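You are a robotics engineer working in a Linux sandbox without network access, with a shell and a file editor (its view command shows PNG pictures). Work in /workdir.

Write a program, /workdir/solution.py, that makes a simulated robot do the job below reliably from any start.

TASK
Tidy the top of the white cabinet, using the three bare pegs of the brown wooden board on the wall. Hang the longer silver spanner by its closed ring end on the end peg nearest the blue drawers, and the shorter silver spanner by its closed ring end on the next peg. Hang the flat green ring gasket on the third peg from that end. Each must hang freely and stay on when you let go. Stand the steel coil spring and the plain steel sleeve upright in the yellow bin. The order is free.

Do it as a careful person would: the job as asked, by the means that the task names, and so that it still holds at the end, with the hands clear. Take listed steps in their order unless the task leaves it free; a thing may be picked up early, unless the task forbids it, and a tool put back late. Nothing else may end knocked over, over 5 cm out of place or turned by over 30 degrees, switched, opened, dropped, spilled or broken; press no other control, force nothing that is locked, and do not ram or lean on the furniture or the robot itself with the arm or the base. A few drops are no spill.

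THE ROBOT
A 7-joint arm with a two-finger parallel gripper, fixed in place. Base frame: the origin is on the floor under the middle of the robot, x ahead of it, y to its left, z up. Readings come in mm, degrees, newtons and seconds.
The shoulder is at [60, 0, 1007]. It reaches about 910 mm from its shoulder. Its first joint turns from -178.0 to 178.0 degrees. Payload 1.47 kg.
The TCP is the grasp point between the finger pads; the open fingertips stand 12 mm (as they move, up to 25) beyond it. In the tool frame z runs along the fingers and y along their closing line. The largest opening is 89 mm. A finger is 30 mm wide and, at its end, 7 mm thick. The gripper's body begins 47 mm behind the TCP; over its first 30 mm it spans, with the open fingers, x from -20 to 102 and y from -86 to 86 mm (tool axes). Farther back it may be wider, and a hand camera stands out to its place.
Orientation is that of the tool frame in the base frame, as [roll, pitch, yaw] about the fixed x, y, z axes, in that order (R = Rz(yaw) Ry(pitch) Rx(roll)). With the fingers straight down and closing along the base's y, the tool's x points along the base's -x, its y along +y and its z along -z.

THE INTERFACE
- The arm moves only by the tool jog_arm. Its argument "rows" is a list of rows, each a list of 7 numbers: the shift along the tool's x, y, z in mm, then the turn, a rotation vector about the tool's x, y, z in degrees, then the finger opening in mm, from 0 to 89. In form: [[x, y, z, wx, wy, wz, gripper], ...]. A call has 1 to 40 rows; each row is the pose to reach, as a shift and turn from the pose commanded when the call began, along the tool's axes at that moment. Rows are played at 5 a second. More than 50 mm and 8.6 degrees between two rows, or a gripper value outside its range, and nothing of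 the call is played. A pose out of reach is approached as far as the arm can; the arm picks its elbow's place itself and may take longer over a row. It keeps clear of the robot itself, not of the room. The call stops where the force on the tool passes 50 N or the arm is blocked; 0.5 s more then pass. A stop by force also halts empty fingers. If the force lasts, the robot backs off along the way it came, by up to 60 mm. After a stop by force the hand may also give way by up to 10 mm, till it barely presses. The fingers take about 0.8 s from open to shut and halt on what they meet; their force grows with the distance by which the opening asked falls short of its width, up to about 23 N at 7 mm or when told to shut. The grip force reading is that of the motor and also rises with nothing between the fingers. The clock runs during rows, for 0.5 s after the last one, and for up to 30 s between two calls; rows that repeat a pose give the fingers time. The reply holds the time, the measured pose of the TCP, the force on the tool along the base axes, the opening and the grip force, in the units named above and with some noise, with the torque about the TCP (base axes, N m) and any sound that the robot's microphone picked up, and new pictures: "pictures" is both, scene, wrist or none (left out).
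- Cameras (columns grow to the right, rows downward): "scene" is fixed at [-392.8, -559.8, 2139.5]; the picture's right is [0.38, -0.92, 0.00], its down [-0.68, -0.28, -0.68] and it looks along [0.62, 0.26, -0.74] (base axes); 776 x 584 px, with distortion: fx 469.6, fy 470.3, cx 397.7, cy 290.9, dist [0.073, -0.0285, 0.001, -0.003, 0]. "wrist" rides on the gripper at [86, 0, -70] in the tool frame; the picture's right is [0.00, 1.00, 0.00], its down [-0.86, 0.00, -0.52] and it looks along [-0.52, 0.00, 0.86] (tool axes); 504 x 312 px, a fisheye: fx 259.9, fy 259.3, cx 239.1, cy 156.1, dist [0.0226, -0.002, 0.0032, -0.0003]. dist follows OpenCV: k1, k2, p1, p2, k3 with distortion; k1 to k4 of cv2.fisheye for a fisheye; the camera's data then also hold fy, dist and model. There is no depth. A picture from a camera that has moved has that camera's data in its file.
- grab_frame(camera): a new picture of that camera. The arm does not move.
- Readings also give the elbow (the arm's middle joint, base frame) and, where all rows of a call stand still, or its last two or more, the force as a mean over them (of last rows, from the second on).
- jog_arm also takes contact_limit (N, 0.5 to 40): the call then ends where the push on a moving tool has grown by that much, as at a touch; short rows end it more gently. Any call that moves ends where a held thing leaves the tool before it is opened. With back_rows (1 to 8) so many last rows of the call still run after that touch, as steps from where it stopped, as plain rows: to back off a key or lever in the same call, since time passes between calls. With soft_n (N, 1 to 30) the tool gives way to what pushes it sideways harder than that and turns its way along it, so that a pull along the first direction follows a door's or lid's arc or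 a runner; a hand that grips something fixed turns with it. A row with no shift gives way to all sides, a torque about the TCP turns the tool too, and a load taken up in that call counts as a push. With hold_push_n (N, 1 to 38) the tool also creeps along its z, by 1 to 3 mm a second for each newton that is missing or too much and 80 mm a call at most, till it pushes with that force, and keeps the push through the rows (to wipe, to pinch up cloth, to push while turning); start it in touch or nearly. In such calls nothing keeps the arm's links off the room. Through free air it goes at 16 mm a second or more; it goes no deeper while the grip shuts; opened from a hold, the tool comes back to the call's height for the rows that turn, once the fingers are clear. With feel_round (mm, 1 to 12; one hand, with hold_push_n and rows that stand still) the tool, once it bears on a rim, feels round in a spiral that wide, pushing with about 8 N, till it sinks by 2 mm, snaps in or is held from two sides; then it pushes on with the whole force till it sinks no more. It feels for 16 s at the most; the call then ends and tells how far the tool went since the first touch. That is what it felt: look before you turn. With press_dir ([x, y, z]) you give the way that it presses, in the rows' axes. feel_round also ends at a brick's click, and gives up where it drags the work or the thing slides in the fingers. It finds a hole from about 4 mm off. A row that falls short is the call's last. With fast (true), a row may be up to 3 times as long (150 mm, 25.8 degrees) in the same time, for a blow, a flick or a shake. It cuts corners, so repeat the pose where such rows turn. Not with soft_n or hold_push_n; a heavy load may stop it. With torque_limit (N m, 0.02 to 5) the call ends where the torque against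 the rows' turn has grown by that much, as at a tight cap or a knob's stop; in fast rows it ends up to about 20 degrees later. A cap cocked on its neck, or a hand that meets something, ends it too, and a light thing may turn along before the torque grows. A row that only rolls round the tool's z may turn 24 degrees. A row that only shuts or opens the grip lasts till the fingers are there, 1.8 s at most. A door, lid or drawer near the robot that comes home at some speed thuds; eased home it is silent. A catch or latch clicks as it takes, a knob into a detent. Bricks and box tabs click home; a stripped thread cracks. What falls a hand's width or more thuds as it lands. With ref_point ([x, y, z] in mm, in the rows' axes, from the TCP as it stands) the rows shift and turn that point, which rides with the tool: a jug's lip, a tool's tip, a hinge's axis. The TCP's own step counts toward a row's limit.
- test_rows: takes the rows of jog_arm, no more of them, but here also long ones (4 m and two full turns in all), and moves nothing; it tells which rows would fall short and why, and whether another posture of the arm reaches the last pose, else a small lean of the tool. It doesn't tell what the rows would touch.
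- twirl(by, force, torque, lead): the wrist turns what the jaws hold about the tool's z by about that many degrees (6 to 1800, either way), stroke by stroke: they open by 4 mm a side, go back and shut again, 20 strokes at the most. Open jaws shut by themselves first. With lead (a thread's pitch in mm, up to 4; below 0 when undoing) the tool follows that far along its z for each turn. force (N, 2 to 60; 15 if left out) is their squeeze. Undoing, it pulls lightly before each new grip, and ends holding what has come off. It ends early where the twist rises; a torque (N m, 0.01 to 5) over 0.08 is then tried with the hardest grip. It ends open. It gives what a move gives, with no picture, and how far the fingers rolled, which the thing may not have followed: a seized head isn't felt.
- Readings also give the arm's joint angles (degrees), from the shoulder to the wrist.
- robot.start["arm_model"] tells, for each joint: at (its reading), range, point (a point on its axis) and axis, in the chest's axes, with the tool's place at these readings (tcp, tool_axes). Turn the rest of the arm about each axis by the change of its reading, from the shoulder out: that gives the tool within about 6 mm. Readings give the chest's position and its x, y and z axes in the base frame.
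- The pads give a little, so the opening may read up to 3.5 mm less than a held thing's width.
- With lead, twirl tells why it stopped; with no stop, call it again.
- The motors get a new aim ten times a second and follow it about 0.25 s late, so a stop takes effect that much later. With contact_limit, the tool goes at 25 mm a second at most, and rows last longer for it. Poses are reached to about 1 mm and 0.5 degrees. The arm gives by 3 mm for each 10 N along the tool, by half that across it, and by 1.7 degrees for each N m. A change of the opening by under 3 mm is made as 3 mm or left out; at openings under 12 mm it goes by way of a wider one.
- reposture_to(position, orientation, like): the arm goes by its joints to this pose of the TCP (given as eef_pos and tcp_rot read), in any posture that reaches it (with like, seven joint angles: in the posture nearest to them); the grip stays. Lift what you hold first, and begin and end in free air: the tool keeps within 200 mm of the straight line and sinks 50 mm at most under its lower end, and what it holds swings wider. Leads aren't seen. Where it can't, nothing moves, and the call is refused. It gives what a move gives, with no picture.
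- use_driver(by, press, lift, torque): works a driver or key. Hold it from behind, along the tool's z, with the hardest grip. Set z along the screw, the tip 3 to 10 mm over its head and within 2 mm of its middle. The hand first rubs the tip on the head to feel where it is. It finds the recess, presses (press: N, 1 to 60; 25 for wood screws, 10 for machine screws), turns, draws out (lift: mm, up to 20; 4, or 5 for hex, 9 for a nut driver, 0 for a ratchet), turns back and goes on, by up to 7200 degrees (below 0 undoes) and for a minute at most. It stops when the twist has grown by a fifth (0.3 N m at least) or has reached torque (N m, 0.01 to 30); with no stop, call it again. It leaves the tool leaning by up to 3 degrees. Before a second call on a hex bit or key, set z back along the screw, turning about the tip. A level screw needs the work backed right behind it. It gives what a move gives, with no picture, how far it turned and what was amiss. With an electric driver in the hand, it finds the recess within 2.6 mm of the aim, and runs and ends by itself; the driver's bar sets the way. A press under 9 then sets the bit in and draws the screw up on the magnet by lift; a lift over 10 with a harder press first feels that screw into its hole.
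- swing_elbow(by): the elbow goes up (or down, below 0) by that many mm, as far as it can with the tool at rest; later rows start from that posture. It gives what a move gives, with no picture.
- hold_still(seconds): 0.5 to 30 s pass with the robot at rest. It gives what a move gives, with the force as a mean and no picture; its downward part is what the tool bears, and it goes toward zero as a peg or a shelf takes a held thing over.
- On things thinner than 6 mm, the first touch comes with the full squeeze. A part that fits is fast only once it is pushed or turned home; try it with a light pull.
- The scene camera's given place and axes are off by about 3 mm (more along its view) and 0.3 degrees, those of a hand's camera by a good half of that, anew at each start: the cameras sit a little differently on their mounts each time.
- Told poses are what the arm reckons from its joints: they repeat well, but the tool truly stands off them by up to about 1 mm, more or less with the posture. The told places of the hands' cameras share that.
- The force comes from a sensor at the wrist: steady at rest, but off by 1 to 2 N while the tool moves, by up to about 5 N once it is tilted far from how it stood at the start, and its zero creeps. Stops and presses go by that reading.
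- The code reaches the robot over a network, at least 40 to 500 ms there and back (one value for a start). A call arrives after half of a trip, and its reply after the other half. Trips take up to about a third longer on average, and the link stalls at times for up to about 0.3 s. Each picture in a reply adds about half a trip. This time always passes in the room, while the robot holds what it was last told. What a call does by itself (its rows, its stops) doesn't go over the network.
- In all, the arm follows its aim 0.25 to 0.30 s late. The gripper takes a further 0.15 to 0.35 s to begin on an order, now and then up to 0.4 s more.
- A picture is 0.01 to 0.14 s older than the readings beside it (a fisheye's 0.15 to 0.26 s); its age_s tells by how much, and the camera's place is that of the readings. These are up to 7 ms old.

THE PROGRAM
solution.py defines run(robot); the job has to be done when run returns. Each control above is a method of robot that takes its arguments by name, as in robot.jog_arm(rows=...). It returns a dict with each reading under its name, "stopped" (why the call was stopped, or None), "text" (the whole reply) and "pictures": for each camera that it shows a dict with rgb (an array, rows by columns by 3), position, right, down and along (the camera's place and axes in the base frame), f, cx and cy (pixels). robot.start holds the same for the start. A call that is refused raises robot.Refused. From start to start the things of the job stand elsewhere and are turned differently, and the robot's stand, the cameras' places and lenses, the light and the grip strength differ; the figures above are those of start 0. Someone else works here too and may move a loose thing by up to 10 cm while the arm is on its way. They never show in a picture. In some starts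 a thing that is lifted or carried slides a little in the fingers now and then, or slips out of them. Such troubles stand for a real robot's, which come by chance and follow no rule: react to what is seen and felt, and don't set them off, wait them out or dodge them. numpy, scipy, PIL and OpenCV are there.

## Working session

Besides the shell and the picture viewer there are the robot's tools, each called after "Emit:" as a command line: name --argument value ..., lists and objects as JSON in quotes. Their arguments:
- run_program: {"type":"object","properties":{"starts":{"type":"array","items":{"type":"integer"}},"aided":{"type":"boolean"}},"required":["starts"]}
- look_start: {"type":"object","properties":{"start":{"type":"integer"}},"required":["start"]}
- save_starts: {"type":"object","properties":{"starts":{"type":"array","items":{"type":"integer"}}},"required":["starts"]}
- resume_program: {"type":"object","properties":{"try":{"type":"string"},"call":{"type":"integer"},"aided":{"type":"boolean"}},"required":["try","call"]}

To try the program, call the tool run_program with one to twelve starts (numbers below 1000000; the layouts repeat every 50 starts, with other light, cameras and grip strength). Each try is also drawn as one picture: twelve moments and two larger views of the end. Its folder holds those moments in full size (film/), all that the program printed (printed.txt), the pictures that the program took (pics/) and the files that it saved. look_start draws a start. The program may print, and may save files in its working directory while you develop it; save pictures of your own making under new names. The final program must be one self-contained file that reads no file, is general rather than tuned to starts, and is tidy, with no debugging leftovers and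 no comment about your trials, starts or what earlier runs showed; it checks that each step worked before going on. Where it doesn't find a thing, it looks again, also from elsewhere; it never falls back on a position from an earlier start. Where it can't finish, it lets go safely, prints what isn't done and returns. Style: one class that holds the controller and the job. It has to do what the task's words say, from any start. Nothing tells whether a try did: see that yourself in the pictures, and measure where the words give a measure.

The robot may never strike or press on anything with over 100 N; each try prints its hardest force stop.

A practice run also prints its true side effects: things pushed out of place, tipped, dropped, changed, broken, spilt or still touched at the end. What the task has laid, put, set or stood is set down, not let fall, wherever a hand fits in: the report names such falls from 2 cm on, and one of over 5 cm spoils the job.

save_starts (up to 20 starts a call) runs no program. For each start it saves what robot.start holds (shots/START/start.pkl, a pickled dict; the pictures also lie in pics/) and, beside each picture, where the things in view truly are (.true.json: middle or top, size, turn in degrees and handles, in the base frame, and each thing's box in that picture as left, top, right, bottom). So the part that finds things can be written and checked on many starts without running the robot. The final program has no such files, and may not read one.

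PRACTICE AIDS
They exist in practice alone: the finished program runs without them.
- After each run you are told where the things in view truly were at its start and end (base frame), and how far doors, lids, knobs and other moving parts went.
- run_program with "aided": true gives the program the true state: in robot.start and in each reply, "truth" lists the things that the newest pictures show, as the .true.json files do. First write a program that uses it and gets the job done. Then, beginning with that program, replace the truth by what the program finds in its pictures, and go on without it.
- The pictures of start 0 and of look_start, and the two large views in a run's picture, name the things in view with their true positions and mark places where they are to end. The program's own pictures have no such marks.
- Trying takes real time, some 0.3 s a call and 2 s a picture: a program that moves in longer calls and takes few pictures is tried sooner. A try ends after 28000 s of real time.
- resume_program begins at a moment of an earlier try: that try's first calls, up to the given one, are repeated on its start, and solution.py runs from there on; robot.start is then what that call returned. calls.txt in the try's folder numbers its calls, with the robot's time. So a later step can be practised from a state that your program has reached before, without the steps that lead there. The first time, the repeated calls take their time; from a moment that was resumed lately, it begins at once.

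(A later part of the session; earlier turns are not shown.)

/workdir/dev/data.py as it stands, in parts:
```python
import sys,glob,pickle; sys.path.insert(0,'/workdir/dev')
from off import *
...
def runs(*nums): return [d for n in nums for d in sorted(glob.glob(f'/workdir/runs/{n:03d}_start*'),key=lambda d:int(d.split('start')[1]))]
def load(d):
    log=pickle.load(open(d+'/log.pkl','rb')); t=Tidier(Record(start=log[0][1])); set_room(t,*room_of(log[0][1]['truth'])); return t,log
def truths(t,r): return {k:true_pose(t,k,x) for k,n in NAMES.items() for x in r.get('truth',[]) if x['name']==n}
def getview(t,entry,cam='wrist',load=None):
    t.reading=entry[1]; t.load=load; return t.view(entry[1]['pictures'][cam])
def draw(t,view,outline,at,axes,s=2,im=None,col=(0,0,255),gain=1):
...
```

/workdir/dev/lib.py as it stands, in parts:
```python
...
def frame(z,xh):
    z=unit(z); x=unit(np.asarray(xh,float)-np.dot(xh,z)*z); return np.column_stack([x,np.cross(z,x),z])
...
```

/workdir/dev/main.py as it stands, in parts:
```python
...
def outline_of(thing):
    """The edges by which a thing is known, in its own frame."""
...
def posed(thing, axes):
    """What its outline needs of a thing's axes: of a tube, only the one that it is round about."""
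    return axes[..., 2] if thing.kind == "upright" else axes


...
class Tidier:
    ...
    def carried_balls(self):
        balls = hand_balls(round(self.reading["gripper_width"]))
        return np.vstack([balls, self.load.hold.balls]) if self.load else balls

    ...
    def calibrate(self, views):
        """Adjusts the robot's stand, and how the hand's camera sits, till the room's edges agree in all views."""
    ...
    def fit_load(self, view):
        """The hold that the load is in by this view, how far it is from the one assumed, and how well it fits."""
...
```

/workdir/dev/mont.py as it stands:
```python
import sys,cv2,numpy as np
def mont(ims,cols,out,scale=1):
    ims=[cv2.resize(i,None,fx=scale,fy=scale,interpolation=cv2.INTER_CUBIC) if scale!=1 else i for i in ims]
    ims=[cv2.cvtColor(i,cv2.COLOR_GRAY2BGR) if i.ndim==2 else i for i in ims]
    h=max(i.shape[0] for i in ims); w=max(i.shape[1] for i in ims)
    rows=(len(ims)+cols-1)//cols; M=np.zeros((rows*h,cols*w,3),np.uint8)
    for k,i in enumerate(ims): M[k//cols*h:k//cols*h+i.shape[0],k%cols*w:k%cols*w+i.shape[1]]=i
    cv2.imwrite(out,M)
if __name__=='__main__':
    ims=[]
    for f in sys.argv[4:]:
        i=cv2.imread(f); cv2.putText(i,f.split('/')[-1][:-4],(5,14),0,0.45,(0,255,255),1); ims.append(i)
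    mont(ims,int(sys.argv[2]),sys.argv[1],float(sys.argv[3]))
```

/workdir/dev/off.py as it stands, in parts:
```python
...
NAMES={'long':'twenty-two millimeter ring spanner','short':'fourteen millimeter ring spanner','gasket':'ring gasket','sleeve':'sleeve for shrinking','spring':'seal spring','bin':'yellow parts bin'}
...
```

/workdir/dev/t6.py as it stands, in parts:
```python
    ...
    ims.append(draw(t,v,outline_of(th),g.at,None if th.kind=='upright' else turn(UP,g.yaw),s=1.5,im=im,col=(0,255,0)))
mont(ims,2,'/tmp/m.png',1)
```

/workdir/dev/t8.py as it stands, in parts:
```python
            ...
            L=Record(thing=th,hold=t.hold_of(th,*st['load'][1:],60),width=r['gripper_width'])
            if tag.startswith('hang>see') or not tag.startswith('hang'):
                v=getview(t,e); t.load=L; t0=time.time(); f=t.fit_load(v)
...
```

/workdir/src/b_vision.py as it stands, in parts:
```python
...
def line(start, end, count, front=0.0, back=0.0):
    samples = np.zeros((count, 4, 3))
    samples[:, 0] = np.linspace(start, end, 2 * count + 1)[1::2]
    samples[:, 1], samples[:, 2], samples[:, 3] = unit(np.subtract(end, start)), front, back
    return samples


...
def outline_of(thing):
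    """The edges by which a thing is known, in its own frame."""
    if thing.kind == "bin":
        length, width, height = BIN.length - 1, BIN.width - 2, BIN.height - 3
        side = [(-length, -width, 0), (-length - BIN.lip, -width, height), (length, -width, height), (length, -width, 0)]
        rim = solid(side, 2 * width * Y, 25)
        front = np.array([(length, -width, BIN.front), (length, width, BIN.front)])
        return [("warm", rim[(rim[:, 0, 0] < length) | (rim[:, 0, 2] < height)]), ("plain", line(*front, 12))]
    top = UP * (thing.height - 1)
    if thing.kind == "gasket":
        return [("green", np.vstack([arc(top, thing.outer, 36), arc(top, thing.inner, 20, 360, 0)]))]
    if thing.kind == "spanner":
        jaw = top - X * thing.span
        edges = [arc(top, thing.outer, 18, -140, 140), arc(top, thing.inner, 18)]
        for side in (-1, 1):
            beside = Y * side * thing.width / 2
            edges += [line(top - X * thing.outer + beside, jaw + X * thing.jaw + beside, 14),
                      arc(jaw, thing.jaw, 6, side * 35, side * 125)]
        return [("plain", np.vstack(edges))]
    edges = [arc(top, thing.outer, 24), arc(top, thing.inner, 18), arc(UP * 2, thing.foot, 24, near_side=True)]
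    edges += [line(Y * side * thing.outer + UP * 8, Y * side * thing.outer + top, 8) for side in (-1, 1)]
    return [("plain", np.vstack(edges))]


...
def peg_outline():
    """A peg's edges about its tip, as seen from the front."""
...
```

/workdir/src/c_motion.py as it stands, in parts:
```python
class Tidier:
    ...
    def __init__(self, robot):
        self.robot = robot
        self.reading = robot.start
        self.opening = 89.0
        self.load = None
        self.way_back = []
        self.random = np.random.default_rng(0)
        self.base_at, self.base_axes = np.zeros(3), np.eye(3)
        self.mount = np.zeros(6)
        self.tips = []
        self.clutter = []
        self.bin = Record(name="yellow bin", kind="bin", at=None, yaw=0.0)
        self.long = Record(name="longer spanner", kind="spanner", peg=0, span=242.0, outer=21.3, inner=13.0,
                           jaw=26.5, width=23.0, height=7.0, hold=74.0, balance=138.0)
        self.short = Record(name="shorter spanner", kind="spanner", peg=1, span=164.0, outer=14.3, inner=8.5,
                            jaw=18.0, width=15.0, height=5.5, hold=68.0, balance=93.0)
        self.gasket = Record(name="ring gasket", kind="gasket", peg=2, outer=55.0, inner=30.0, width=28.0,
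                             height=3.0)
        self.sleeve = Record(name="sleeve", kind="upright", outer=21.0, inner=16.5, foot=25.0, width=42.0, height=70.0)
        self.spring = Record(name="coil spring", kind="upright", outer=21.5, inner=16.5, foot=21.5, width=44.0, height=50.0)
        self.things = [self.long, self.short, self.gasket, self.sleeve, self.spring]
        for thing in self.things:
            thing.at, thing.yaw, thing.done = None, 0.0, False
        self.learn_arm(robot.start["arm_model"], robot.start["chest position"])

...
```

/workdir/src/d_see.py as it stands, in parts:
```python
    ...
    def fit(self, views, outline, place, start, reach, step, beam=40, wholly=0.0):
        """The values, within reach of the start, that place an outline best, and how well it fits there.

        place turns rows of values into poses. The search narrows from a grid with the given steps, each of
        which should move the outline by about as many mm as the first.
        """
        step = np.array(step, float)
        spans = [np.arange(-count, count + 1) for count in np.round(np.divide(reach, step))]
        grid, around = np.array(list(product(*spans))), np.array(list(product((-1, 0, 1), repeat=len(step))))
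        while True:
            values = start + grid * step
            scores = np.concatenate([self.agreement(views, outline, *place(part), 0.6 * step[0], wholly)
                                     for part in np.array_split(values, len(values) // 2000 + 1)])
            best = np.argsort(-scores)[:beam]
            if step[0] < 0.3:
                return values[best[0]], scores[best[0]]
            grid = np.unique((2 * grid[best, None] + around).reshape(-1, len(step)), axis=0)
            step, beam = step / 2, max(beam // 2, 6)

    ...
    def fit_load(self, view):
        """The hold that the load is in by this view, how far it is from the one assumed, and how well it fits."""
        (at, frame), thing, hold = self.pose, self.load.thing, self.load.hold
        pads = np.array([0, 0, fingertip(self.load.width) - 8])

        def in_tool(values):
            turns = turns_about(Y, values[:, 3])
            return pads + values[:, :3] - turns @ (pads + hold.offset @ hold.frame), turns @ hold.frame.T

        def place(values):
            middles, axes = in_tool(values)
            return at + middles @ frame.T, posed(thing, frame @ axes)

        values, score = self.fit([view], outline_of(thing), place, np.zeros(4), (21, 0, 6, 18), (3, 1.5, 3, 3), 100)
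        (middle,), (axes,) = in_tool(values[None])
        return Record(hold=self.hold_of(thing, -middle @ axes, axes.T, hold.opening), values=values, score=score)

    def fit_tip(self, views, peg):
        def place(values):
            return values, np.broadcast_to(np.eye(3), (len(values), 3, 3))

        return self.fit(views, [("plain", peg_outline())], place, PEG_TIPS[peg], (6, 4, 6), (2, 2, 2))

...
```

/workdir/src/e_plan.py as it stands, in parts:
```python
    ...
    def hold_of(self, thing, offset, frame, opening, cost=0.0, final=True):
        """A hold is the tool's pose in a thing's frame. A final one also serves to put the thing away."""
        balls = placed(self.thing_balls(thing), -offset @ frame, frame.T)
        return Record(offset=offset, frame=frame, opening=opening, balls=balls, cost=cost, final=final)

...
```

```bash
cd /workdir && grep -h "in hand" runs/012_start3/printed.txt runs/013_start*/printed.txt; cat > dev/t9.py <<'EOF'
import sys; sys.path.insert(0,'/workdir/dev')
from data import *
np.set_printoptions(precision=1)
ims=[]; want=sys.argv[1].split(',')
for d in runs(12,13):
    t,log=load(d); E=[e for e in log[1:] if 'wrist' in e[1].get('pictures',{}) and len(e[1]['pictures'])==1]
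    n=[i for i,e in enumerate(E) if e[0].startswith('take')][0]
    t.calibrate([getview(t,e) for e in E[:n]]); by={x.name:x for x in t.things+[t.bin]}
    for e in E[n:]:
        tag,r,st=e
        if st['load'] and (tag.startswith('hang>see') or not tag.startswith('hang')):
            th=by[st['load'][0]]; key=[k for k in NAMES if getattr(t,k) is th][0]
            if key not in want: continue
            L=Record(thing=th,hold=t.hold_of(th,*st['load'][1:],60),width=r['gripper_width'])
            v=getview(t,e); t.load=L; f=t.fit_load(v); at,fr=t.pose; im=None
            for h,col in ((L.hold,(0,255,0)),(f.hold,(0,0,255))):
                ax=fr@h.frame.T; im=draw(t,v,outline_of(th),at-ax@h.offset,posed(th,ax),s=2.5,im=im,col=col,gain=1.8)
            cv2.putText(im,f'{d[-8:]} {f.values}',(380,770),0,0.6,(0,255,255),2); ims.append(im[:,370:830])
mont(ims,4,'/tmp/m.png',1)
EOF
python dev/t9.py long,short
```

```text
  in hand long [-47.2   0.4  22.1] expected [-47.3   0.   20.5] tilt 70 tool tilt 69.8
  in hand short [-17.7   0.4  22.2] expected [-15.7   0.   21.6] tilt 66 tool tilt 66.0
  in hand gasket [-0.5 38.8 24.7] expected [ 0.  41.  21.9] tilt 70 tool tilt 70.2
  in hand long [-48.4  -0.5  21.9] expected [-49.3   0.   20.5] tilt 71 tool tilt 70.1
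  in hand short [-17.1   0.9  21.8] expected [-15.7   0.   21.6] tilt 66 tool tilt 66.0
  in hand gasket [-1.4 41.9 23.5] expected [ 0.  41.  21.9] tilt 70 tool tilt 70.0
  in hand long [-49.2  -0.7  21.8] expected [-49.3   0.   20.5] tilt 70 tool tilt 69.8
  in hand short [-14.2   0.1  22.7] expected [-15.7   0.   21.6] tilt 66 tool tilt 66.1
  in hand gasket [  1.6 -41.8  23.3] expected [  0.  -41.   21.9] tilt 70 tool tilt 69.9
```

View /tmp/m.png

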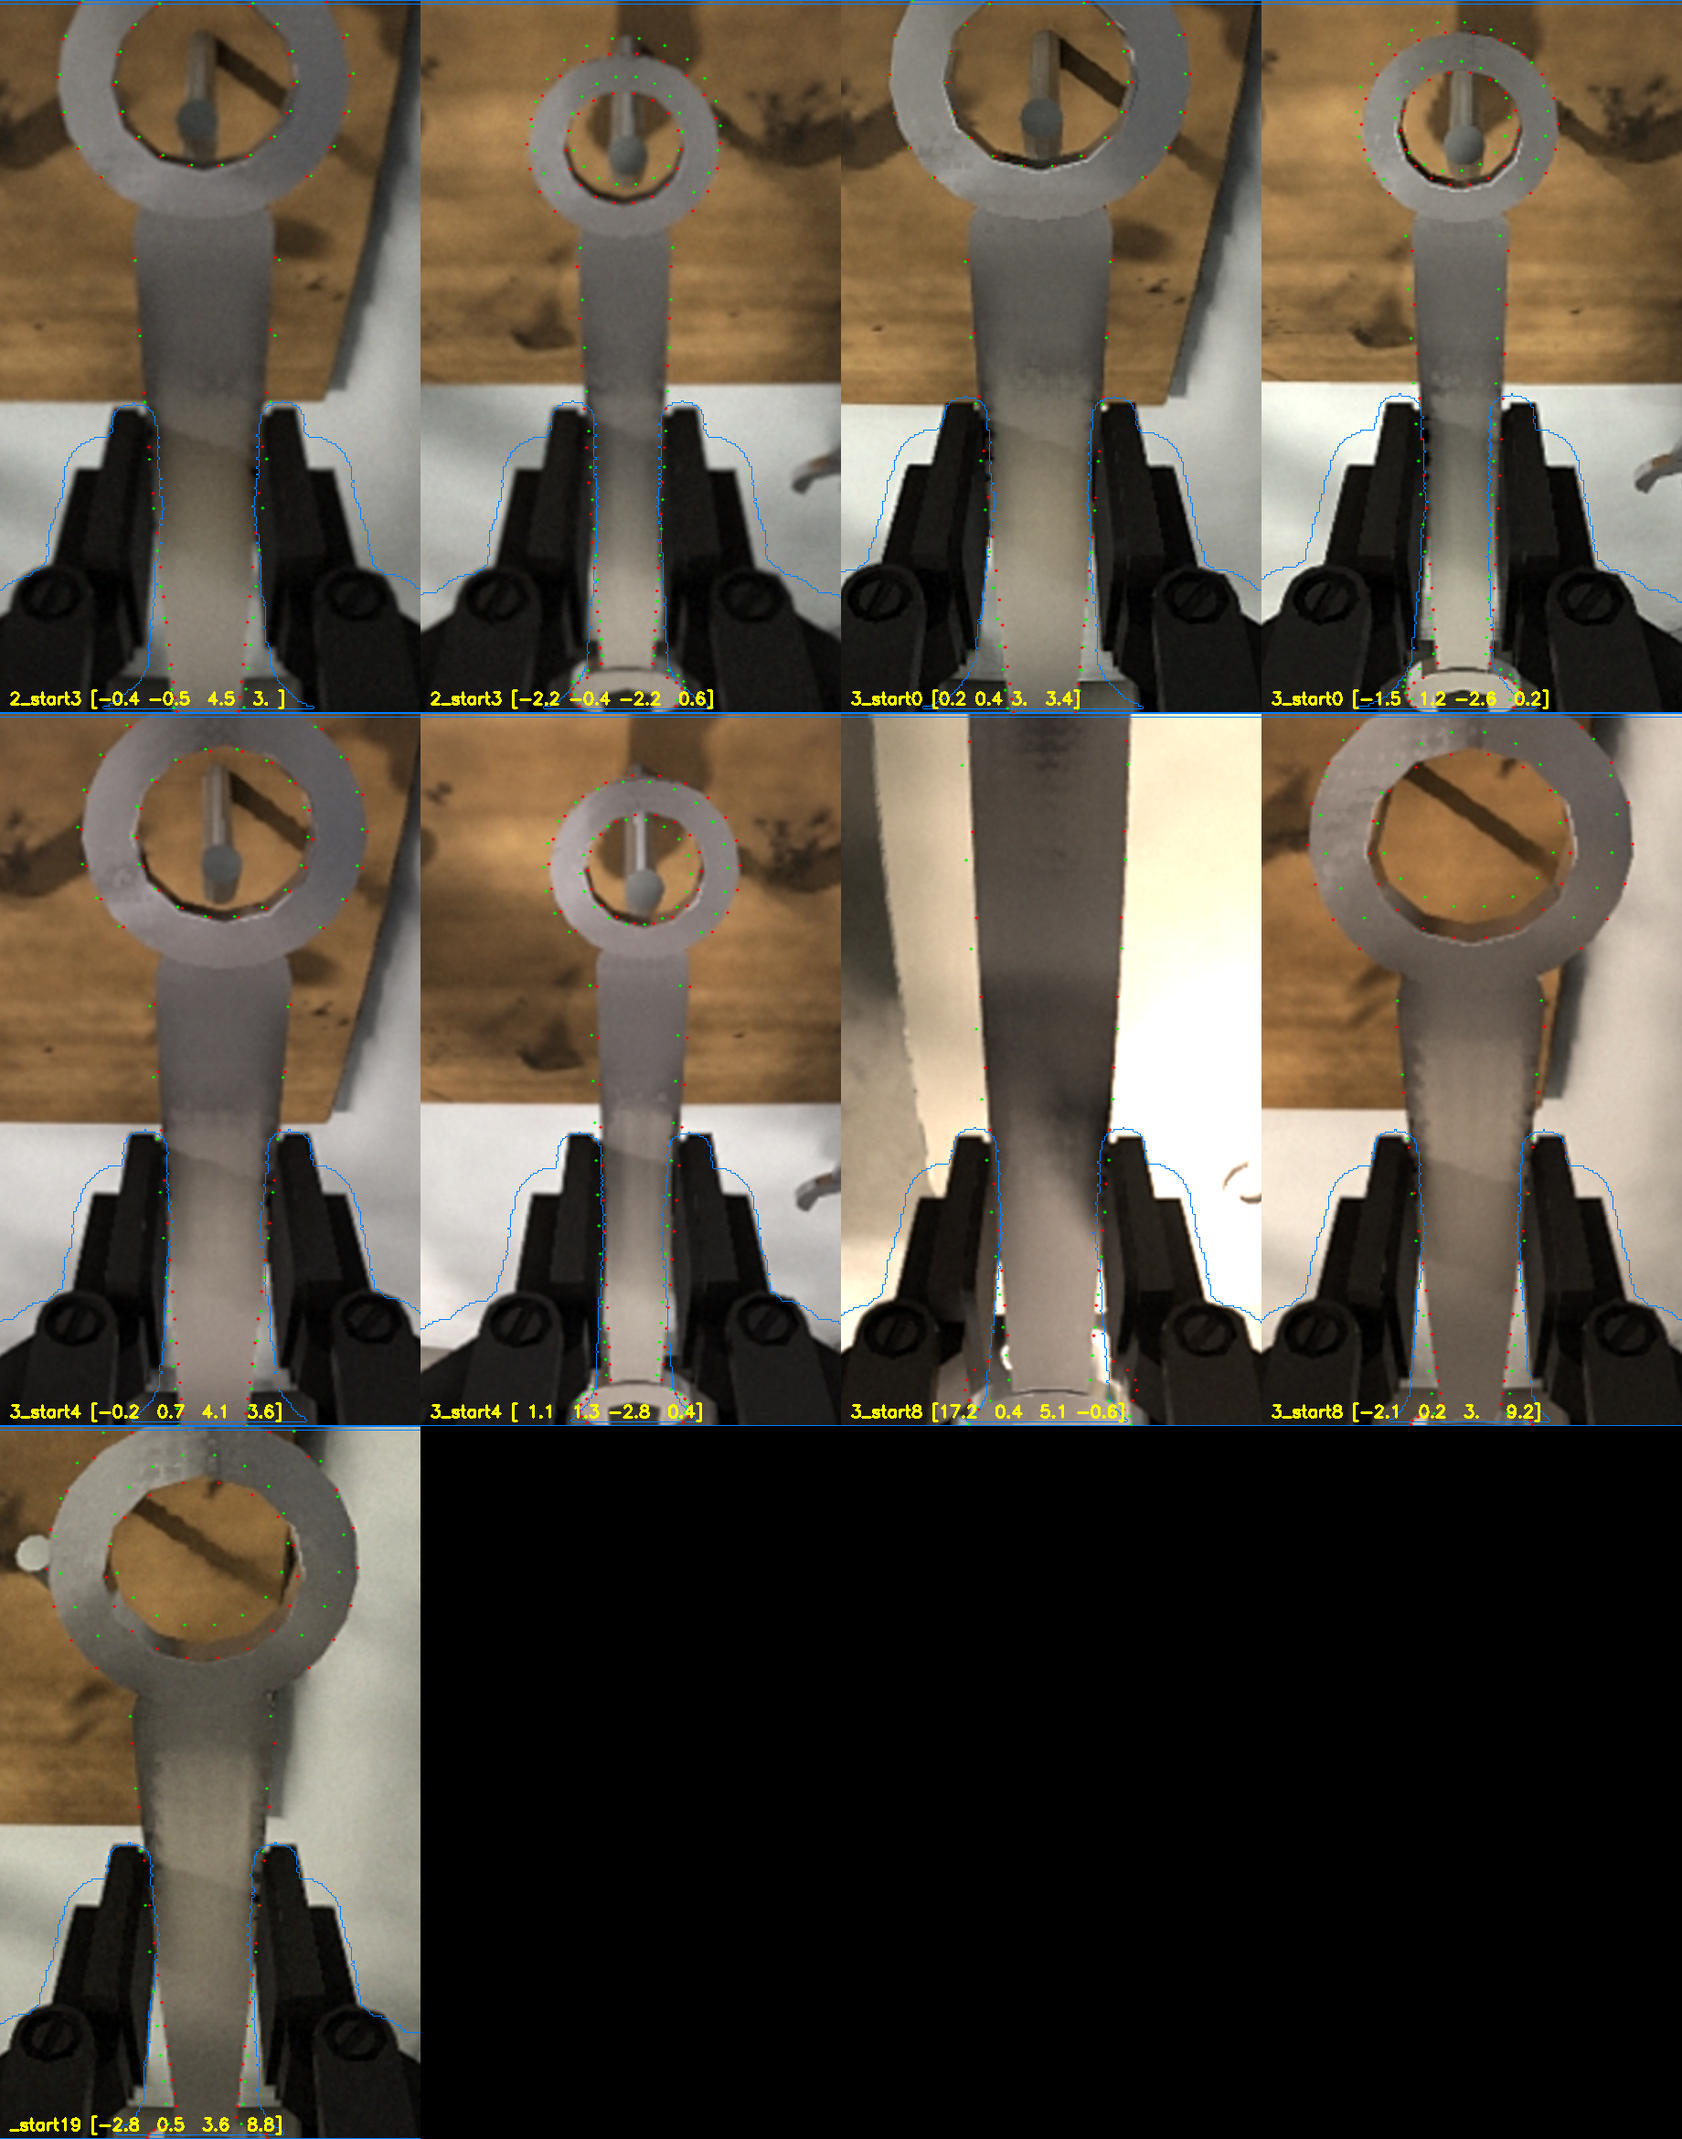

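```bash
cd /workdir && python - <<'EOF'
p='src/c_motion.py'; s=open(p).read()
s=s.replace("span=242.0, outer=21.3, inner=13.0","span=242.0, outer=21.7, inner=13.1").replace("span=164.0, outer=14.3, inner=8.5","span=164.0, outer=14.9, inner=8.6").replace("jaw=18.0, width=15.0","jaw=18.0, width=15.5")
open(p,'w').write(s)
p='src/b_vision.py'; s=open(p).read()
s=s.replace("""        jaw = top - X * thing.span
""","""        middle = UP * thing.height / 2
        jaw = middle - X * thing.span
""").replace("line(top - X * thing.outer + beside, jaw","line(middle - X * thing.outer + beside, jaw")
open(p,'w').write(s)
p='src/d_see.py'; s=open(p).read()
s=s.replace("""        values, score = self.fit([view], outline_of(thing), place, np.zeros(4), (21, 0, 6, 18), (3, 1.5, 3, 3), 100)
""","""        reach, step = ((21, 0, 0, 24), (3, 1.5, 1, 2)) if thing.kind != "upright" else ((12, 0, 12, 0), (3, 1.5, 3, 0))
        values, score = self.fit([view], outline_of(thing), place, (0, 0, 1, 0), reach, step, 100)
""")
s=s.replace("PEG_TIPS[peg], (6, 4, 6), (2, 2, 2))","PEG_TIPS[peg], (4, 0, 4), (1, 0, 1))")
s=s.replace("for count in np.round(np.divide(reach, step))]","for count in np.round(reach / np.maximum(step, 1e-9))]")
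s=s.replace("np.array(list(product((-1, 0, 1), repeat=len(step))))","np.array(list(product(*[(-1, 0, 1) if size else (0,) for size in step])))")
open(p,'w').write(s)
EOF
cat > dev/t10.py <<'EOF'
import sys; sys.path.insert(0,'/workdir/dev')
from data import *
np.set_printoptions(precision=1)
ims=[]
for d in runs(12,13):
    t,log=load(d); E=[e for e in log[1:] if 'wrist' in e[1].get('pictures',{}) and len(e[1]['pictures'])==1]
    n=[i for i,e in enumerate(E) if e[0].startswith('take')][0]
    t.calibrate([getview(t,e) for e in E[:n]]); by={x.name:x for x in t.things+[t.bin]}
    for i,e in enumerate(E):
        tag,r,st=e
        if st['load'] and (tag.startswith('hang>see') or tag.startswith('stand')):
            th=by[st['load'][0]]; key=[k for k in NAMES if getattr(t,k) is th][0]; s=d[-7:]+' '+key.ljust(6)
            for e in E[i:i+1+tag.startswith('hang')]:
                L=Record(thing=th,hold=t.hold_of(th,*st['load'][1:],60),width=r['gripper_width'])
                v=getview(t,e); t.load=L; f=t.fit_load(v); at,fr=t.pose; s+=f' | {f.score:.2f} {f.values}'
                if th.kind=='upright':
                    T=truths(t,e[1]).get(key); 
                    if T: s+=f' true {(T[0]-(at-fr@L.hold.frame.T@L.hold.offset))@fr}'
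                    continue
                ring=lambda h:(UP*th.height/2-h.offset)@h.frame
                s+=f' ring {ring(f.hold)-ring(L.hold)}'; L.hold=f.hold; v=getview(t,e,load=L); a,sc=t.fit_tip([v],th.peg); s+=f' tip {a-PEG_TIPS[th.peg]} {sc:.2f}'
                if len(sys.argv)>1:
                    im=draw(t,v,[('plain',peg_outline())],a,np.eye(3),s=2.5,gain=1.8); ims.append(im[:400,420:780])
            print(s)
if ims: mont(ims,6,'/tmp/m.png',0.8)
EOF
python dev/t10.py 1
```

```text
_start3 long   | 0.52 [-0.4 -0.6  1.7 -0.6] ring [-0.4 -0.6  2.5] tip [-4.8  0.   4.2] 0.04 | 0.52 [-0.6 -0.6  0.2 -1.5] ring [-0.7 -0.6  2.2] tip [-3.8  0.   3.2] 0.15
_start3 short  | 0.52 [-2.8 -0.4  1.7 -2.5] ring [-3.1 -0.4  4.6] tip [-2.5  0.   1.5] 0.21 | 0.52 [-2.4 -0.5  0.8 -2.1] ring [-2.7 -0.5  3.3] tip [-0.2  0.   4. ] 0.29
_start3 gasket | 0.33 [ 0.2 -1.4  1.9  1.5] ring [ 0.3 -1.4  1.9] tip [ 1.   0.  -2.5] 0.38 | 0.51 [-0.8 -1.4  1.9  0.1] ring [-0.7 -1.4  1.9] tip [ 1.5  0.  -2.8] 0.39
_start3 sleeve | 0.55 [ 1.1  0.2 -2.6  0. ] true [-0.1  0.8  0.8]
_start3 spring | 0.44 [-12.9  -0.1   9.8   0. ] true [-1.2 -0.7  0.5]
_start0 long   | 0.50 [0.  0.4 1.9 1.4] ring [0.1 0.4 0.2] tip [-4.8  0.  -4.8] 0.00 | 0.49 [0.2 0.8 1.2 0.9] ring [0.2 0.8 0.1] tip [0.  0.  0.2] 0.20
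_start0 short  | 0.52 [-1.9  1.2  0.1 -2.2] ring [-2.1  1.2  2.8] tip [-4.8  0.  -4.8] 0.00 | 0.47 [-2.2  0.9  0.2 -2.2] ring [-2.5  0.9  2.9] tip [ 0.8  0.  -0.5] 0.21
_start0 gasket | 0.56 [-2.2  1.   0.9  0.4] ring [-2.2  1.   0.9] tip [0. 0. 1.] 0.33 | 0.56 [-2.6  1.4  1.2  0.2] ring [-2.6  1.4  1.2] tip [0.2 0.  0.5] 0.42
_start0 sleeve | 0.46 [ 3.2  0.8 -2.2  0. ] true [ 0.5 -0.3 -0.4]
_start0 spring | 0.44 [-5.6 -0.3  6.2  0. ] true [ 1.  -0.5  0.5]
_start4 long   | 0.54 [-0.4  0.6  1.  -0.4] ring [-0.4  0.6  1.5] tip [-0.2  0.  -0.5] 0.18 | 0.47 [-0.4  0.4  0.9 -0.5] ring [-0.4  0.4  1.5] tip [ 0.5  0.  -0.2] 0.34
_start4 short  | 0.53 [-0.2  1.4  0.1 -1.4] ring [-0.3  1.4  1.8] tip [-3.8  0.   3. ] 0.15 | 0.52 [-0.2  0.8  0.2 -1.9] ring [-0.4  0.8  2.4] tip [2. 0. 3.] 0.25
_start4 gasket | 0.56 [ 2.4 -0.8  1.9  0.1] ring [ 2.4 -0.7  1.9] tip [-0.2  0.   0.5] 0.41 | 0.57 [ 1.9 -0.7  1.9  0.4] ring [ 1.9 -0.7  1.9] tip [ 0.   0.  -0.2] 0.39
_start4 spring | 0.47 [-4.9  0.6  4.8  0. ] true [-0.6 -0.5  0.4]
_start4 sleeve | 0.47 [ 3.   0.2 -2.6  0. ] true [-1.   0.1 -0.1]
```

View /tmp/m.png

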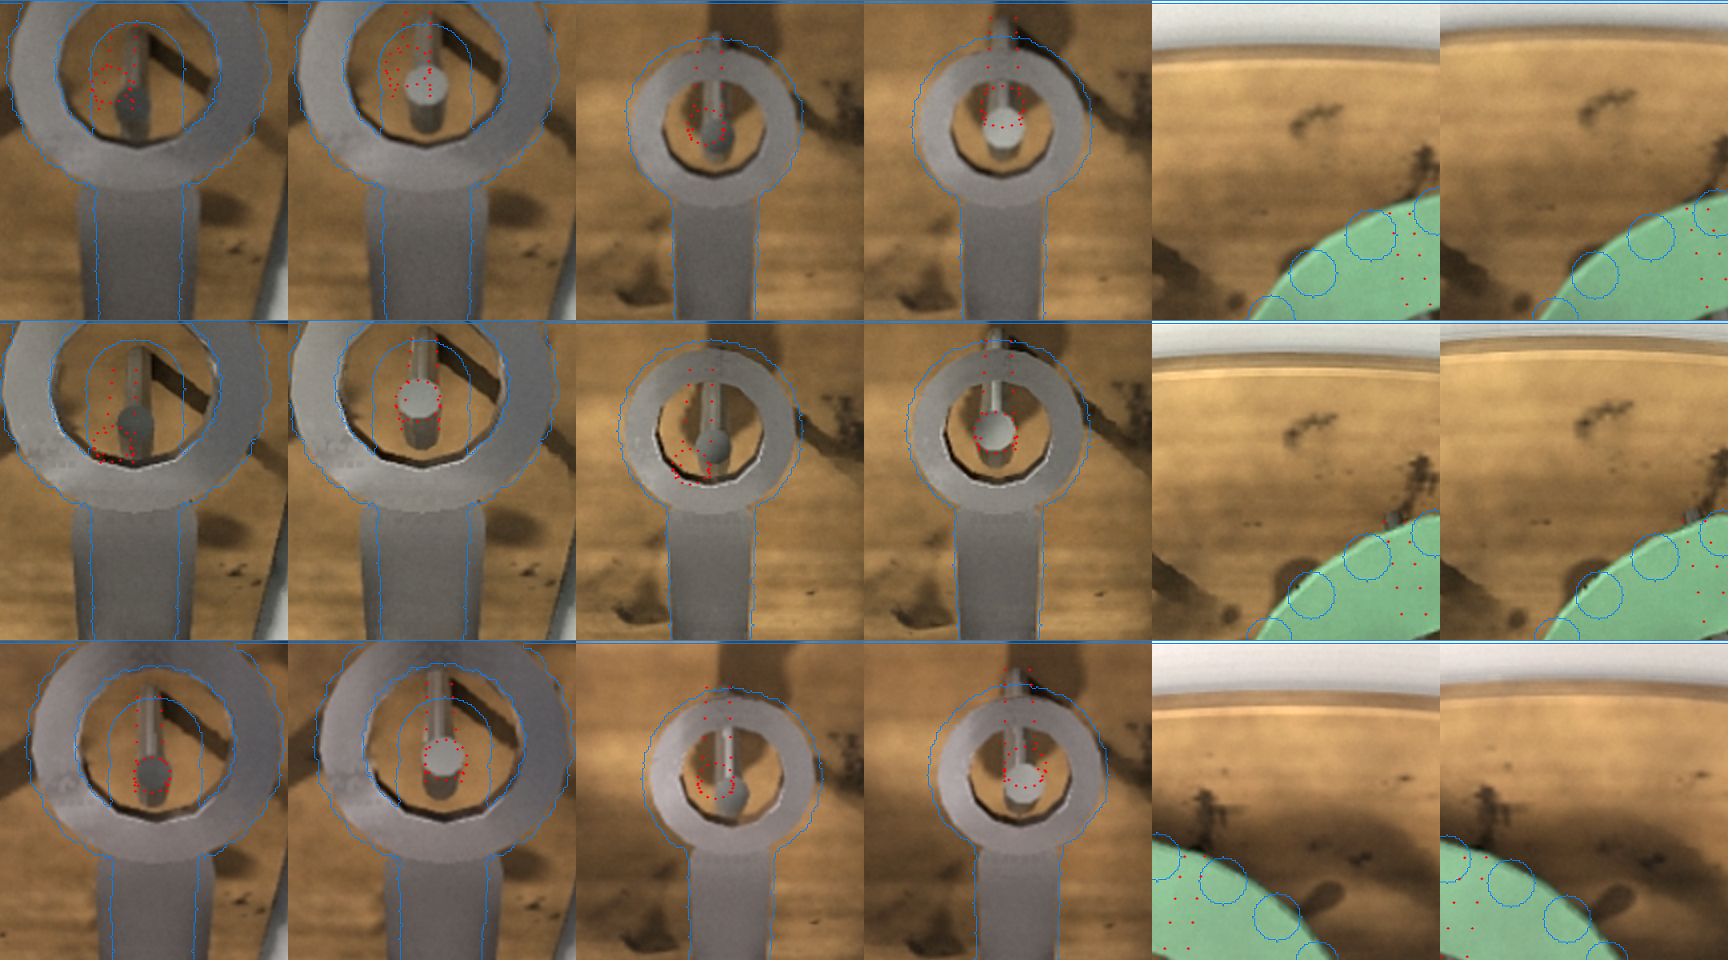

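```bash
cd /workdir && cat > dev/t11.py <<'EOF'
import sys; sys.path.insert(0,'/workdir/dev')
from data import *
np.set_printoptions(precision=2)
for d in runs(12,13):
    t,log=load(d); E=[e for e in log[1:] if 'wrist' in e[1].get('pictures',{}) and len(e[1]['pictures'])==1]
    n=[i for i,e in enumerate(E) if e[0].startswith('take')][0]
    t.calibrate([getview(t,e) for e in E[:n]]); by={x.name:x for x in t.things+[t.bin]}
    for i,e in enumerate(E):
        tag,r,st=e
        if st['load'] and tag.startswith('hang>see'):
            th=by[st['load'][0]]; key=[k for k in NAMES if getattr(t,k) is th][0]; s=d[-7:]+' '+key.ljust(6)
            if key=='gasket': continue
            T=[x for x in r['truth'] if x['name']==NAMES[key]][0]; v=getview(t,e); at,fr=t.pose
            c=t.base_at+t.base_axes@T['centre']; ax=fr@st['load'][2].T; c=c+ax[:,0]*{'long':123.3,'short':83.7}[key]
            for nm,r0,h,a0,a1 in (('outer',th.outer,th.height/2,-140,140),('inner top',th.inner,th.height/2,0,360)):
                best=[]
                for rad in r0+np.arange(-1,1.01,.1):
                    val,sc=t.fit([v],[('plain',arc(UP*h,rad,60,a0,a1))],lambda V:(c+V@ax.T,np.broadcast_to(ax,(len(V),3,3))),(0,0,0),(3,3,0),(1,1,0)); best.append((sc,rad,*val[:2]))
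                s+=f' {nm} {np.array(max(best))}'
            print(s,T['size'])
EOF
python dev/t11.py; sed -i 's/L.hold=f.hold; v=getview(t,e,load=L); a,sc/a,sc/' dev/t10.py; python dev/t10.py 1 | grep -v "sleeve\|spring"
```

```text
_start3 long   outer [ 0.61 21.2  -0.75  1.  ] inner top [ 0.58 13.2  -0.5   0.75] [289.0, 51.0, 7.0]
_start3 short  outer [ 0.6  14.5  -0.75  0.75] inner top [ 0.62  8.9  -0.5   0.75] [196.0, 35.0, 6.0]
_start0 long   outer [ 0.61 21.7  -0.5  -1.  ] inner top [ 0.55 13.4  -0.75 -0.75] [289.0, 51.0, 7.0]
_start0 short  outer [ 0.62 14.5  -0.5  -0.25] inner top [ 0.59  9.   -0.5  -0.25] [196.0, 35.0, 6.0]
_start4 long   outer [ 0.6 21.4 -0.5 -1.5] inner top [ 0.57 13.2  -0.25 -1.5 ] [289.0, 51.0, 7.0]
_start4 short  outer [ 0.62 14.6  -1.   -1.25] inner top [ 0.59  9.   -1.   -1.25] [196.0, 35.0, 6.0]
_start3 long   | 0.52 [-0.4 -0.6  1.7 -0.6] ring [-0.4 -0.6  2.5] tip [-0.2  0.  -0.5] 0.44 | 0.52 [-0.6 -0.6  0.2 -1.5] ring [-0.7 -0.6  2.2] tip [-0.5  0.  -0.8] 0.52
_start3 short  | 0.52 [-2.8 -0.4  1.7 -2.5] ring [-3.1 -0.4  4.6] tip [ 0.   0.  -1.5] 0.36 | 0.52 [-2.4 -0.5  0.8 -2.1] ring [-2.7 -0.5  3.3] tip [ 0.   0.  -0.8] 0.45
_start3 gasket | 0.33 [ 0.2 -1.4  1.9  1.5] ring [ 0.3 -1.4  1.9] tip [ 1.   0.  -2.5] 0.37 | 0.51 [-0.8 -1.4  1.9  0.1] ring [-0.7 -1.4  1.9] tip [ 1.5  0.  -2.8] 0.37
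_start0 long   | 0.50 [0.  0.4 1.9 1.4] ring [0.1 0.4 0.2] tip [0.2 0.  0. ] 0.50 | 0.49 [0.2 0.8 1.2 0.9] ring [0.2 0.8 0.1] tip [0.  0.  0.8] 0.49
_start0 short  | 0.52 [-1.9  1.2  0.1 -2.2] ring [-2.1  1.2  2.8] tip [0.2 0.  0.5] 0.43 | 0.47 [-2.2  0.9  0.2 -2.2] ring [-2.5  0.9  2.9] tip [0.5 0.  0. ] 0.42
_start0 gasket | 0.56 [-2.2  1.   0.9  0.4] ring [-2.2  1.   0.9] tip [0. 0. 1.] 0.33 | 0.56 [-2.6  1.4  1.2  0.2] ring [-2.6  1.4  1.2] tip [0.2 0.  0.5] 0.39
_start4 long   | 0.54 [-0.4  0.6  1.  -0.4] ring [-0.4  0.6  1.5] tip [0.  0.  0.2] 0.45 | 0.47 [-0.4  0.4  0.9 -0.5] ring [-0.4  0.4  1.5] tip [-0.2  0.   0.5] 0.49
_start4 short  | 0.53 [-0.2  1.4  0.1 -1.4] ring [-0.3  1.4  1.8] tip [-0.2  0.  -1. ] 0.32 | 0.52 [-0.2  0.8  0.2 -1.9] ring [-0.4  0.8  2.4] tip [ 2.  0. -1.] 0.41
_start4 gasket | 0.56 [ 2.4 -0.8  1.9  0.1] ring [ 2.4 -0.7  1.9] tip [-0.2  0.   0.5] 0.40 | 0.57 [ 1.9 -0.7  1.9  0.4] ring [ 1.9 -0.7  1.9] tip [0.2 0.  0. ] 0.38
```

View /tmp/m.png

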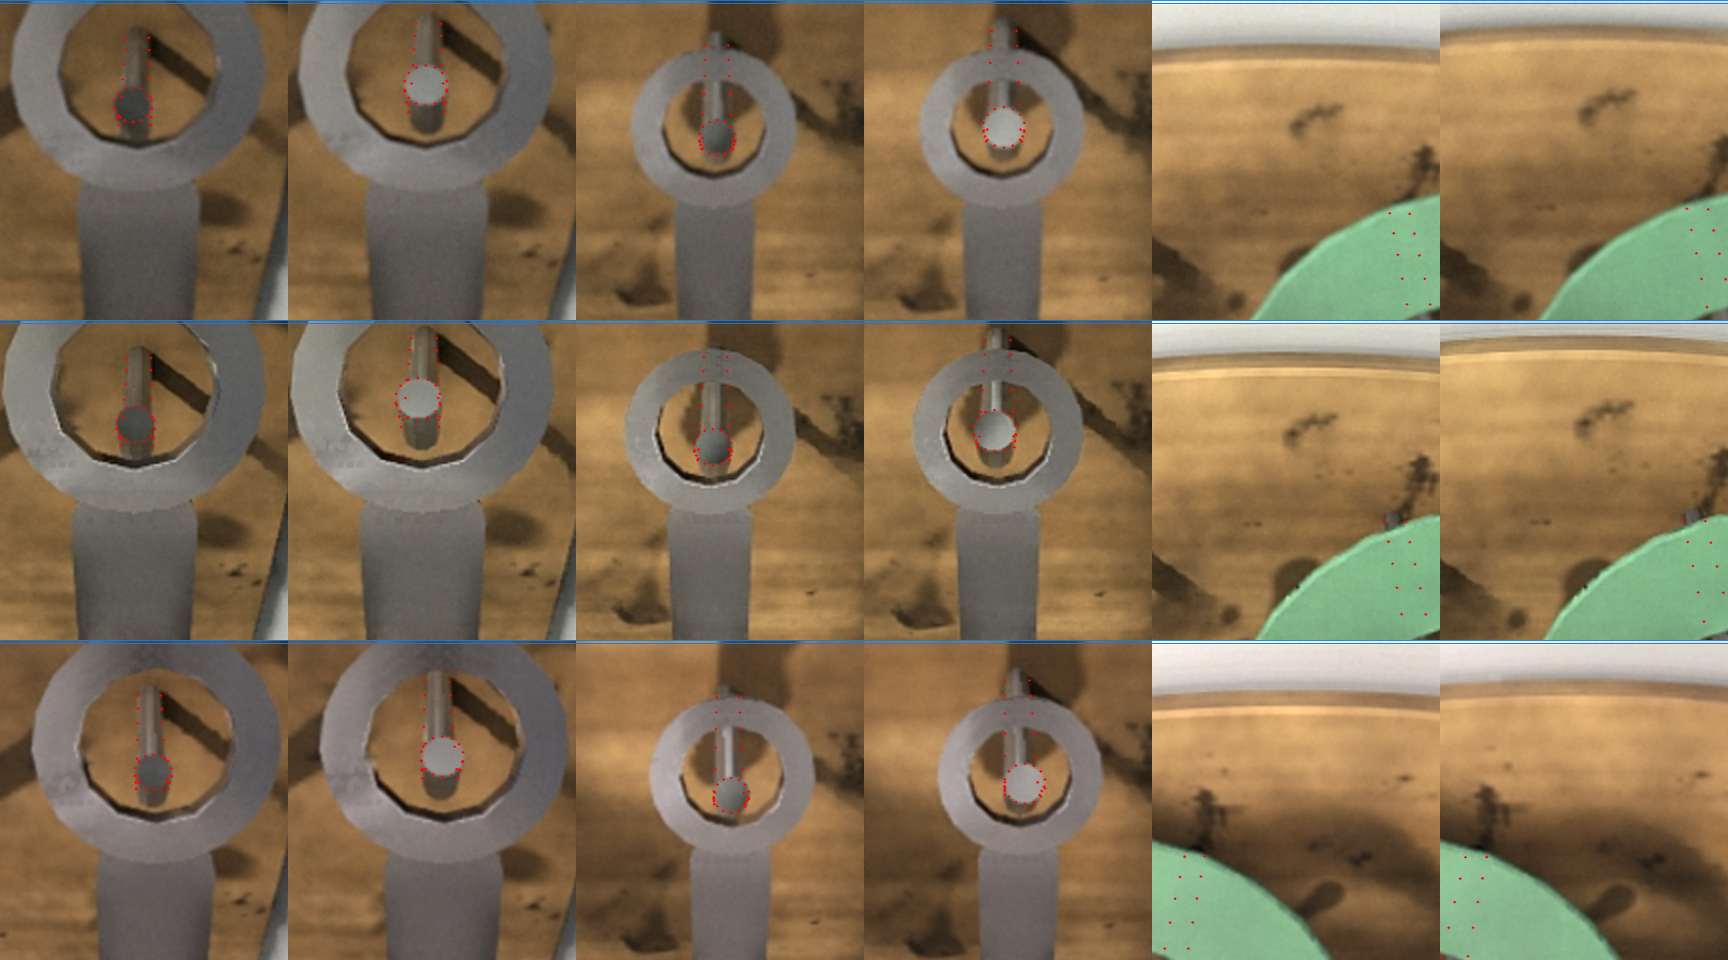

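Emit:
run_program --starts '[1,2]' --aided true

```text
start 1: the program ran to its end; ended at 548 s after 314 calls; force stops 0; side effects: none; picture: runs/015_start1/film.png
truly, at the start (base frame, mm): twenty-two millimeter ring spanner middle [519.0, -498.0, 903.0], turned 126.0 degrees; seal ring board sixth peg top [827.0, 13.0, 1404.0], turned -135.0 degrees; fourteen millimeter ring spanner middle [296.0, -485.0, 903.0], turned -36.0 degrees; seal ring board fifth peg top [735.0, 105.0, 1404.0], turned -135.0 degrees; ring gasket middle [135.0, -487.0, 901.0], turned 42.0 degrees; seal ring board fourth peg top [643.0, 197.0, 1404.0], turned -135.0 degrees; seal spring middle [68.0, -566.0, 925.0], turned 88.0 degrees; yellow parts bin middle [21.0, -812.0, 935.0], turned 109.0 degrees; sleeve for shrinking middle [556.0, -679.0, 935.0], turned -157.0 degrees; o-ring middle [552.0, 290.0, 1379.0], turned 135.0 degrees; o-ring middle [563.0, 301.0, 1379.0], turned 135.0 degrees
truly, at the end (base frame, mm): twenty-two millimeter ring spanner middle [828.0, 15.0, 1267.0], turned -42.0 degrees; seal ring board sixth peg top [827.0, 13.0, 1404.0], turned -135.0 degrees; fourteen millimeter ring spanner middle [737.0, 108.0, 1311.0], turned -25.0 degrees; seal ring board fifth peg top [735.0, 105.0, 1404.0], turned -135.0 degrees; ring gasket middle [645.0, 199.0, 1374.0], turned 135.0 degrees; seal ring board fourth peg top [643.0, 197.0, 1404.0], turned -135.0 degrees; seal spring middle [63.0, -825.0, 929.0], turned 107.0 degrees; yellow parts bin middle [21.0, -812.0, 935.0], turned 109.0 degrees; sleeve for shrinking middle [-1.0, -819.0, 939.0], turned -176.0 degrees; o-ring middle [552.0, 290.0, 1379.0], turned 135.0 degrees; o-ring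 middle [563.0, 301.0, 1379.0], turned 135.0 degrees; o-ring middle [460.0, 382.0, 1379.0], turned 135.0 degrees; o-ring middle [471.0, 393.0, 1379.0], turned 135.0 degrees
truly, parts that move: o-ring drawer bank number nineteen drawer slides from 0 (shut) to 158 (open) mm: 0 at the start, 0 to 0 on the way, 0 at the end; o-ring drawer bank number twenty-five drawer slides from 0 (shut) to 158 (open) mm: 0 at the start, 0 to 0 on the way, 0 at the end; o-ring drawer bank number thirty-two drawer slides from 0 (shut) to 158 (open) mm: 0 at the start, 0 to 0 on the way, 0 at the end; o-ring drawer bank number thirty-three drawer slides from 0 (shut) to 158 (open) mm: 0 at the start, 0 to 0 on the way, 0 at the end; o-ring drawer bank number twenty-six drawer slides from 0 (shut) to 158 (open) mm: 0 at the start, 0 to 0 on the way, 0 at the end; o-ring drawer bank number thirty-one drawer slides from 0 (shut) to 158 (open) mm: 0 at the start, 0 to 0 on the way, 0 at the end; o-ring drawer bank number twenty-seven drawer slides from 0 (shut) to 158 (open) mm: 0 at the start, 0 to 0 on the way, 0 at the end; o-ring drawer bank number twenty drawer slides from 0 (shut) to 158 (open) mm: 0 at the start, 0 to 0 on the way, 0 at the end
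Setback: the longer spanner is not seen where it was. [37]
Setback: the longer spanner is not seen where it was. [66]
Setback: the longer spanner is not seen where it was. [116]
Setback: the coil spring is not seen where it was. [239]
All is done. [315]
real 850s robot 548s calls 315

start 2: the program ran to its end; ended at 406 s after 229 calls; force stops 0; side effects: none; picture: runs/015_start2/film.png
truly, at the start (base frame, mm): twenty-two millimeter ring spanner middle [424.0, -299.0, 903.0], turned -56.0 degrees; seal ring board sixth peg top [827.0, 155.0, 1404.0], turned -135.0 degrees; fourteen millimeter ring spanner middle [322.0, -350.0, 903.0], turned -45.0 degrees; seal ring board fifth peg top [735.0, 247.0, 1404.0], turned -135.0 degrees; ring gasket middle [151.0, -361.0, 901.0], turned 6.0 degrees; seal ring board fourth peg top [643.0, 339.0, 1404.0], turned -135.0 degrees; seal spring middle [465.0, -619.0, 925.0], turned 63.0 degrees; yellow parts bin middle [236.0, -594.0, 935.0], turned 48.0 degrees; sleeve for shrinking middle [332.0, -506.0, 935.0], turned 96.0 degrees; o-ring middle [552.0, 432.0, 1379.0], turned 135.0 degrees; o-ring middle [563.0, 443.0, 1379.0], turned 135.0 degrees
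truly, at the end (base frame, mm): twenty-two millimeter ring spanner middle [829.0, 157.0, 1267.0], turned 66.0 degrees; seal ring board sixth peg top [827.0, 155.0, 1404.0], turned -135.0 degrees; fourteen millimeter ring spanner middle [737.0, 249.0, 1311.0], turned -155.0 degrees; seal ring board fifth peg top [735.0, 247.0, 1404.0], turned -135.0 degrees; ring gasket middle [645.0, 341.0, 1370.0], turned 136.0 degrees; seal ring board fourth peg top [643.0, 339.0, 1404.0], turned -135.0 degrees; seal spring middle [214.0, -573.0, 929.0], turned 44.0 degrees; yellow parts bin middle [236.0, -594.0, 935.0], turned 48.0 degrees; sleeve for shrinking middle [282.0, -637.0, 939.0], turned 102.0 degrees; o-ring middle [552.0, 432.0, 1379.0], turned 135.0 degrees; o-ring middle [563.0, 443.0, 1379.0], turned 135.0 degrees; o-ring middle [460.0, 523.0, 1379.0], turned 135.0 degrees; o-ring middle [471.0, 535.0, 1379.0], turned 135.0 degrees
truly, parts that move: o-ring drawer bank number thirty-two drawer slides from 0 (shut) to 158 (open) mm: 0 at the start, 0 to 0 on the way, 0 at the end; o-ring drawer bank number thirty-three drawer slides from 0 (shut) to 158 (open) mm: 0 at the start, 0 to 0 on the way, 0 at the end; o-ring drawer bank number twenty-six drawer slides from 0 (shut) to 158 (open) mm: 0 at the start, 0 to 0 on the way, 0 at the end; o-ring drawer bank number thirty-one drawer slides from 0 (shut) to 158 (open) mm: 0 at the start, 0 to 0 on the way, 0 at the end; o-ring drawer bank number twenty-seven drawer slides from 0 (shut) to 158 (open) mm: 0 at the start, 0 to 0 on the way, 0 at the end; o-ring drawer bank number twenty-five drawer slides from 0 (shut) to 158 (open) mm: 0 at the start, 0 to 0 on the way, 0 at the end; o-ring drawer bank number twenty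 drawer slides from 0 (shut) to 158 (open) mm: 0 at the start, 0 to 0 on the way, 0 at the end; seal parts cabinet carbon rings drawer slides from 0 (shut) to 396 (open) mm: 0 at the start, 0 to 0 on the way, 0 at the end
Setback: the sleeve is not seen where it was. [128]
All is done. [230]
real 704s robot 405s calls 230
```

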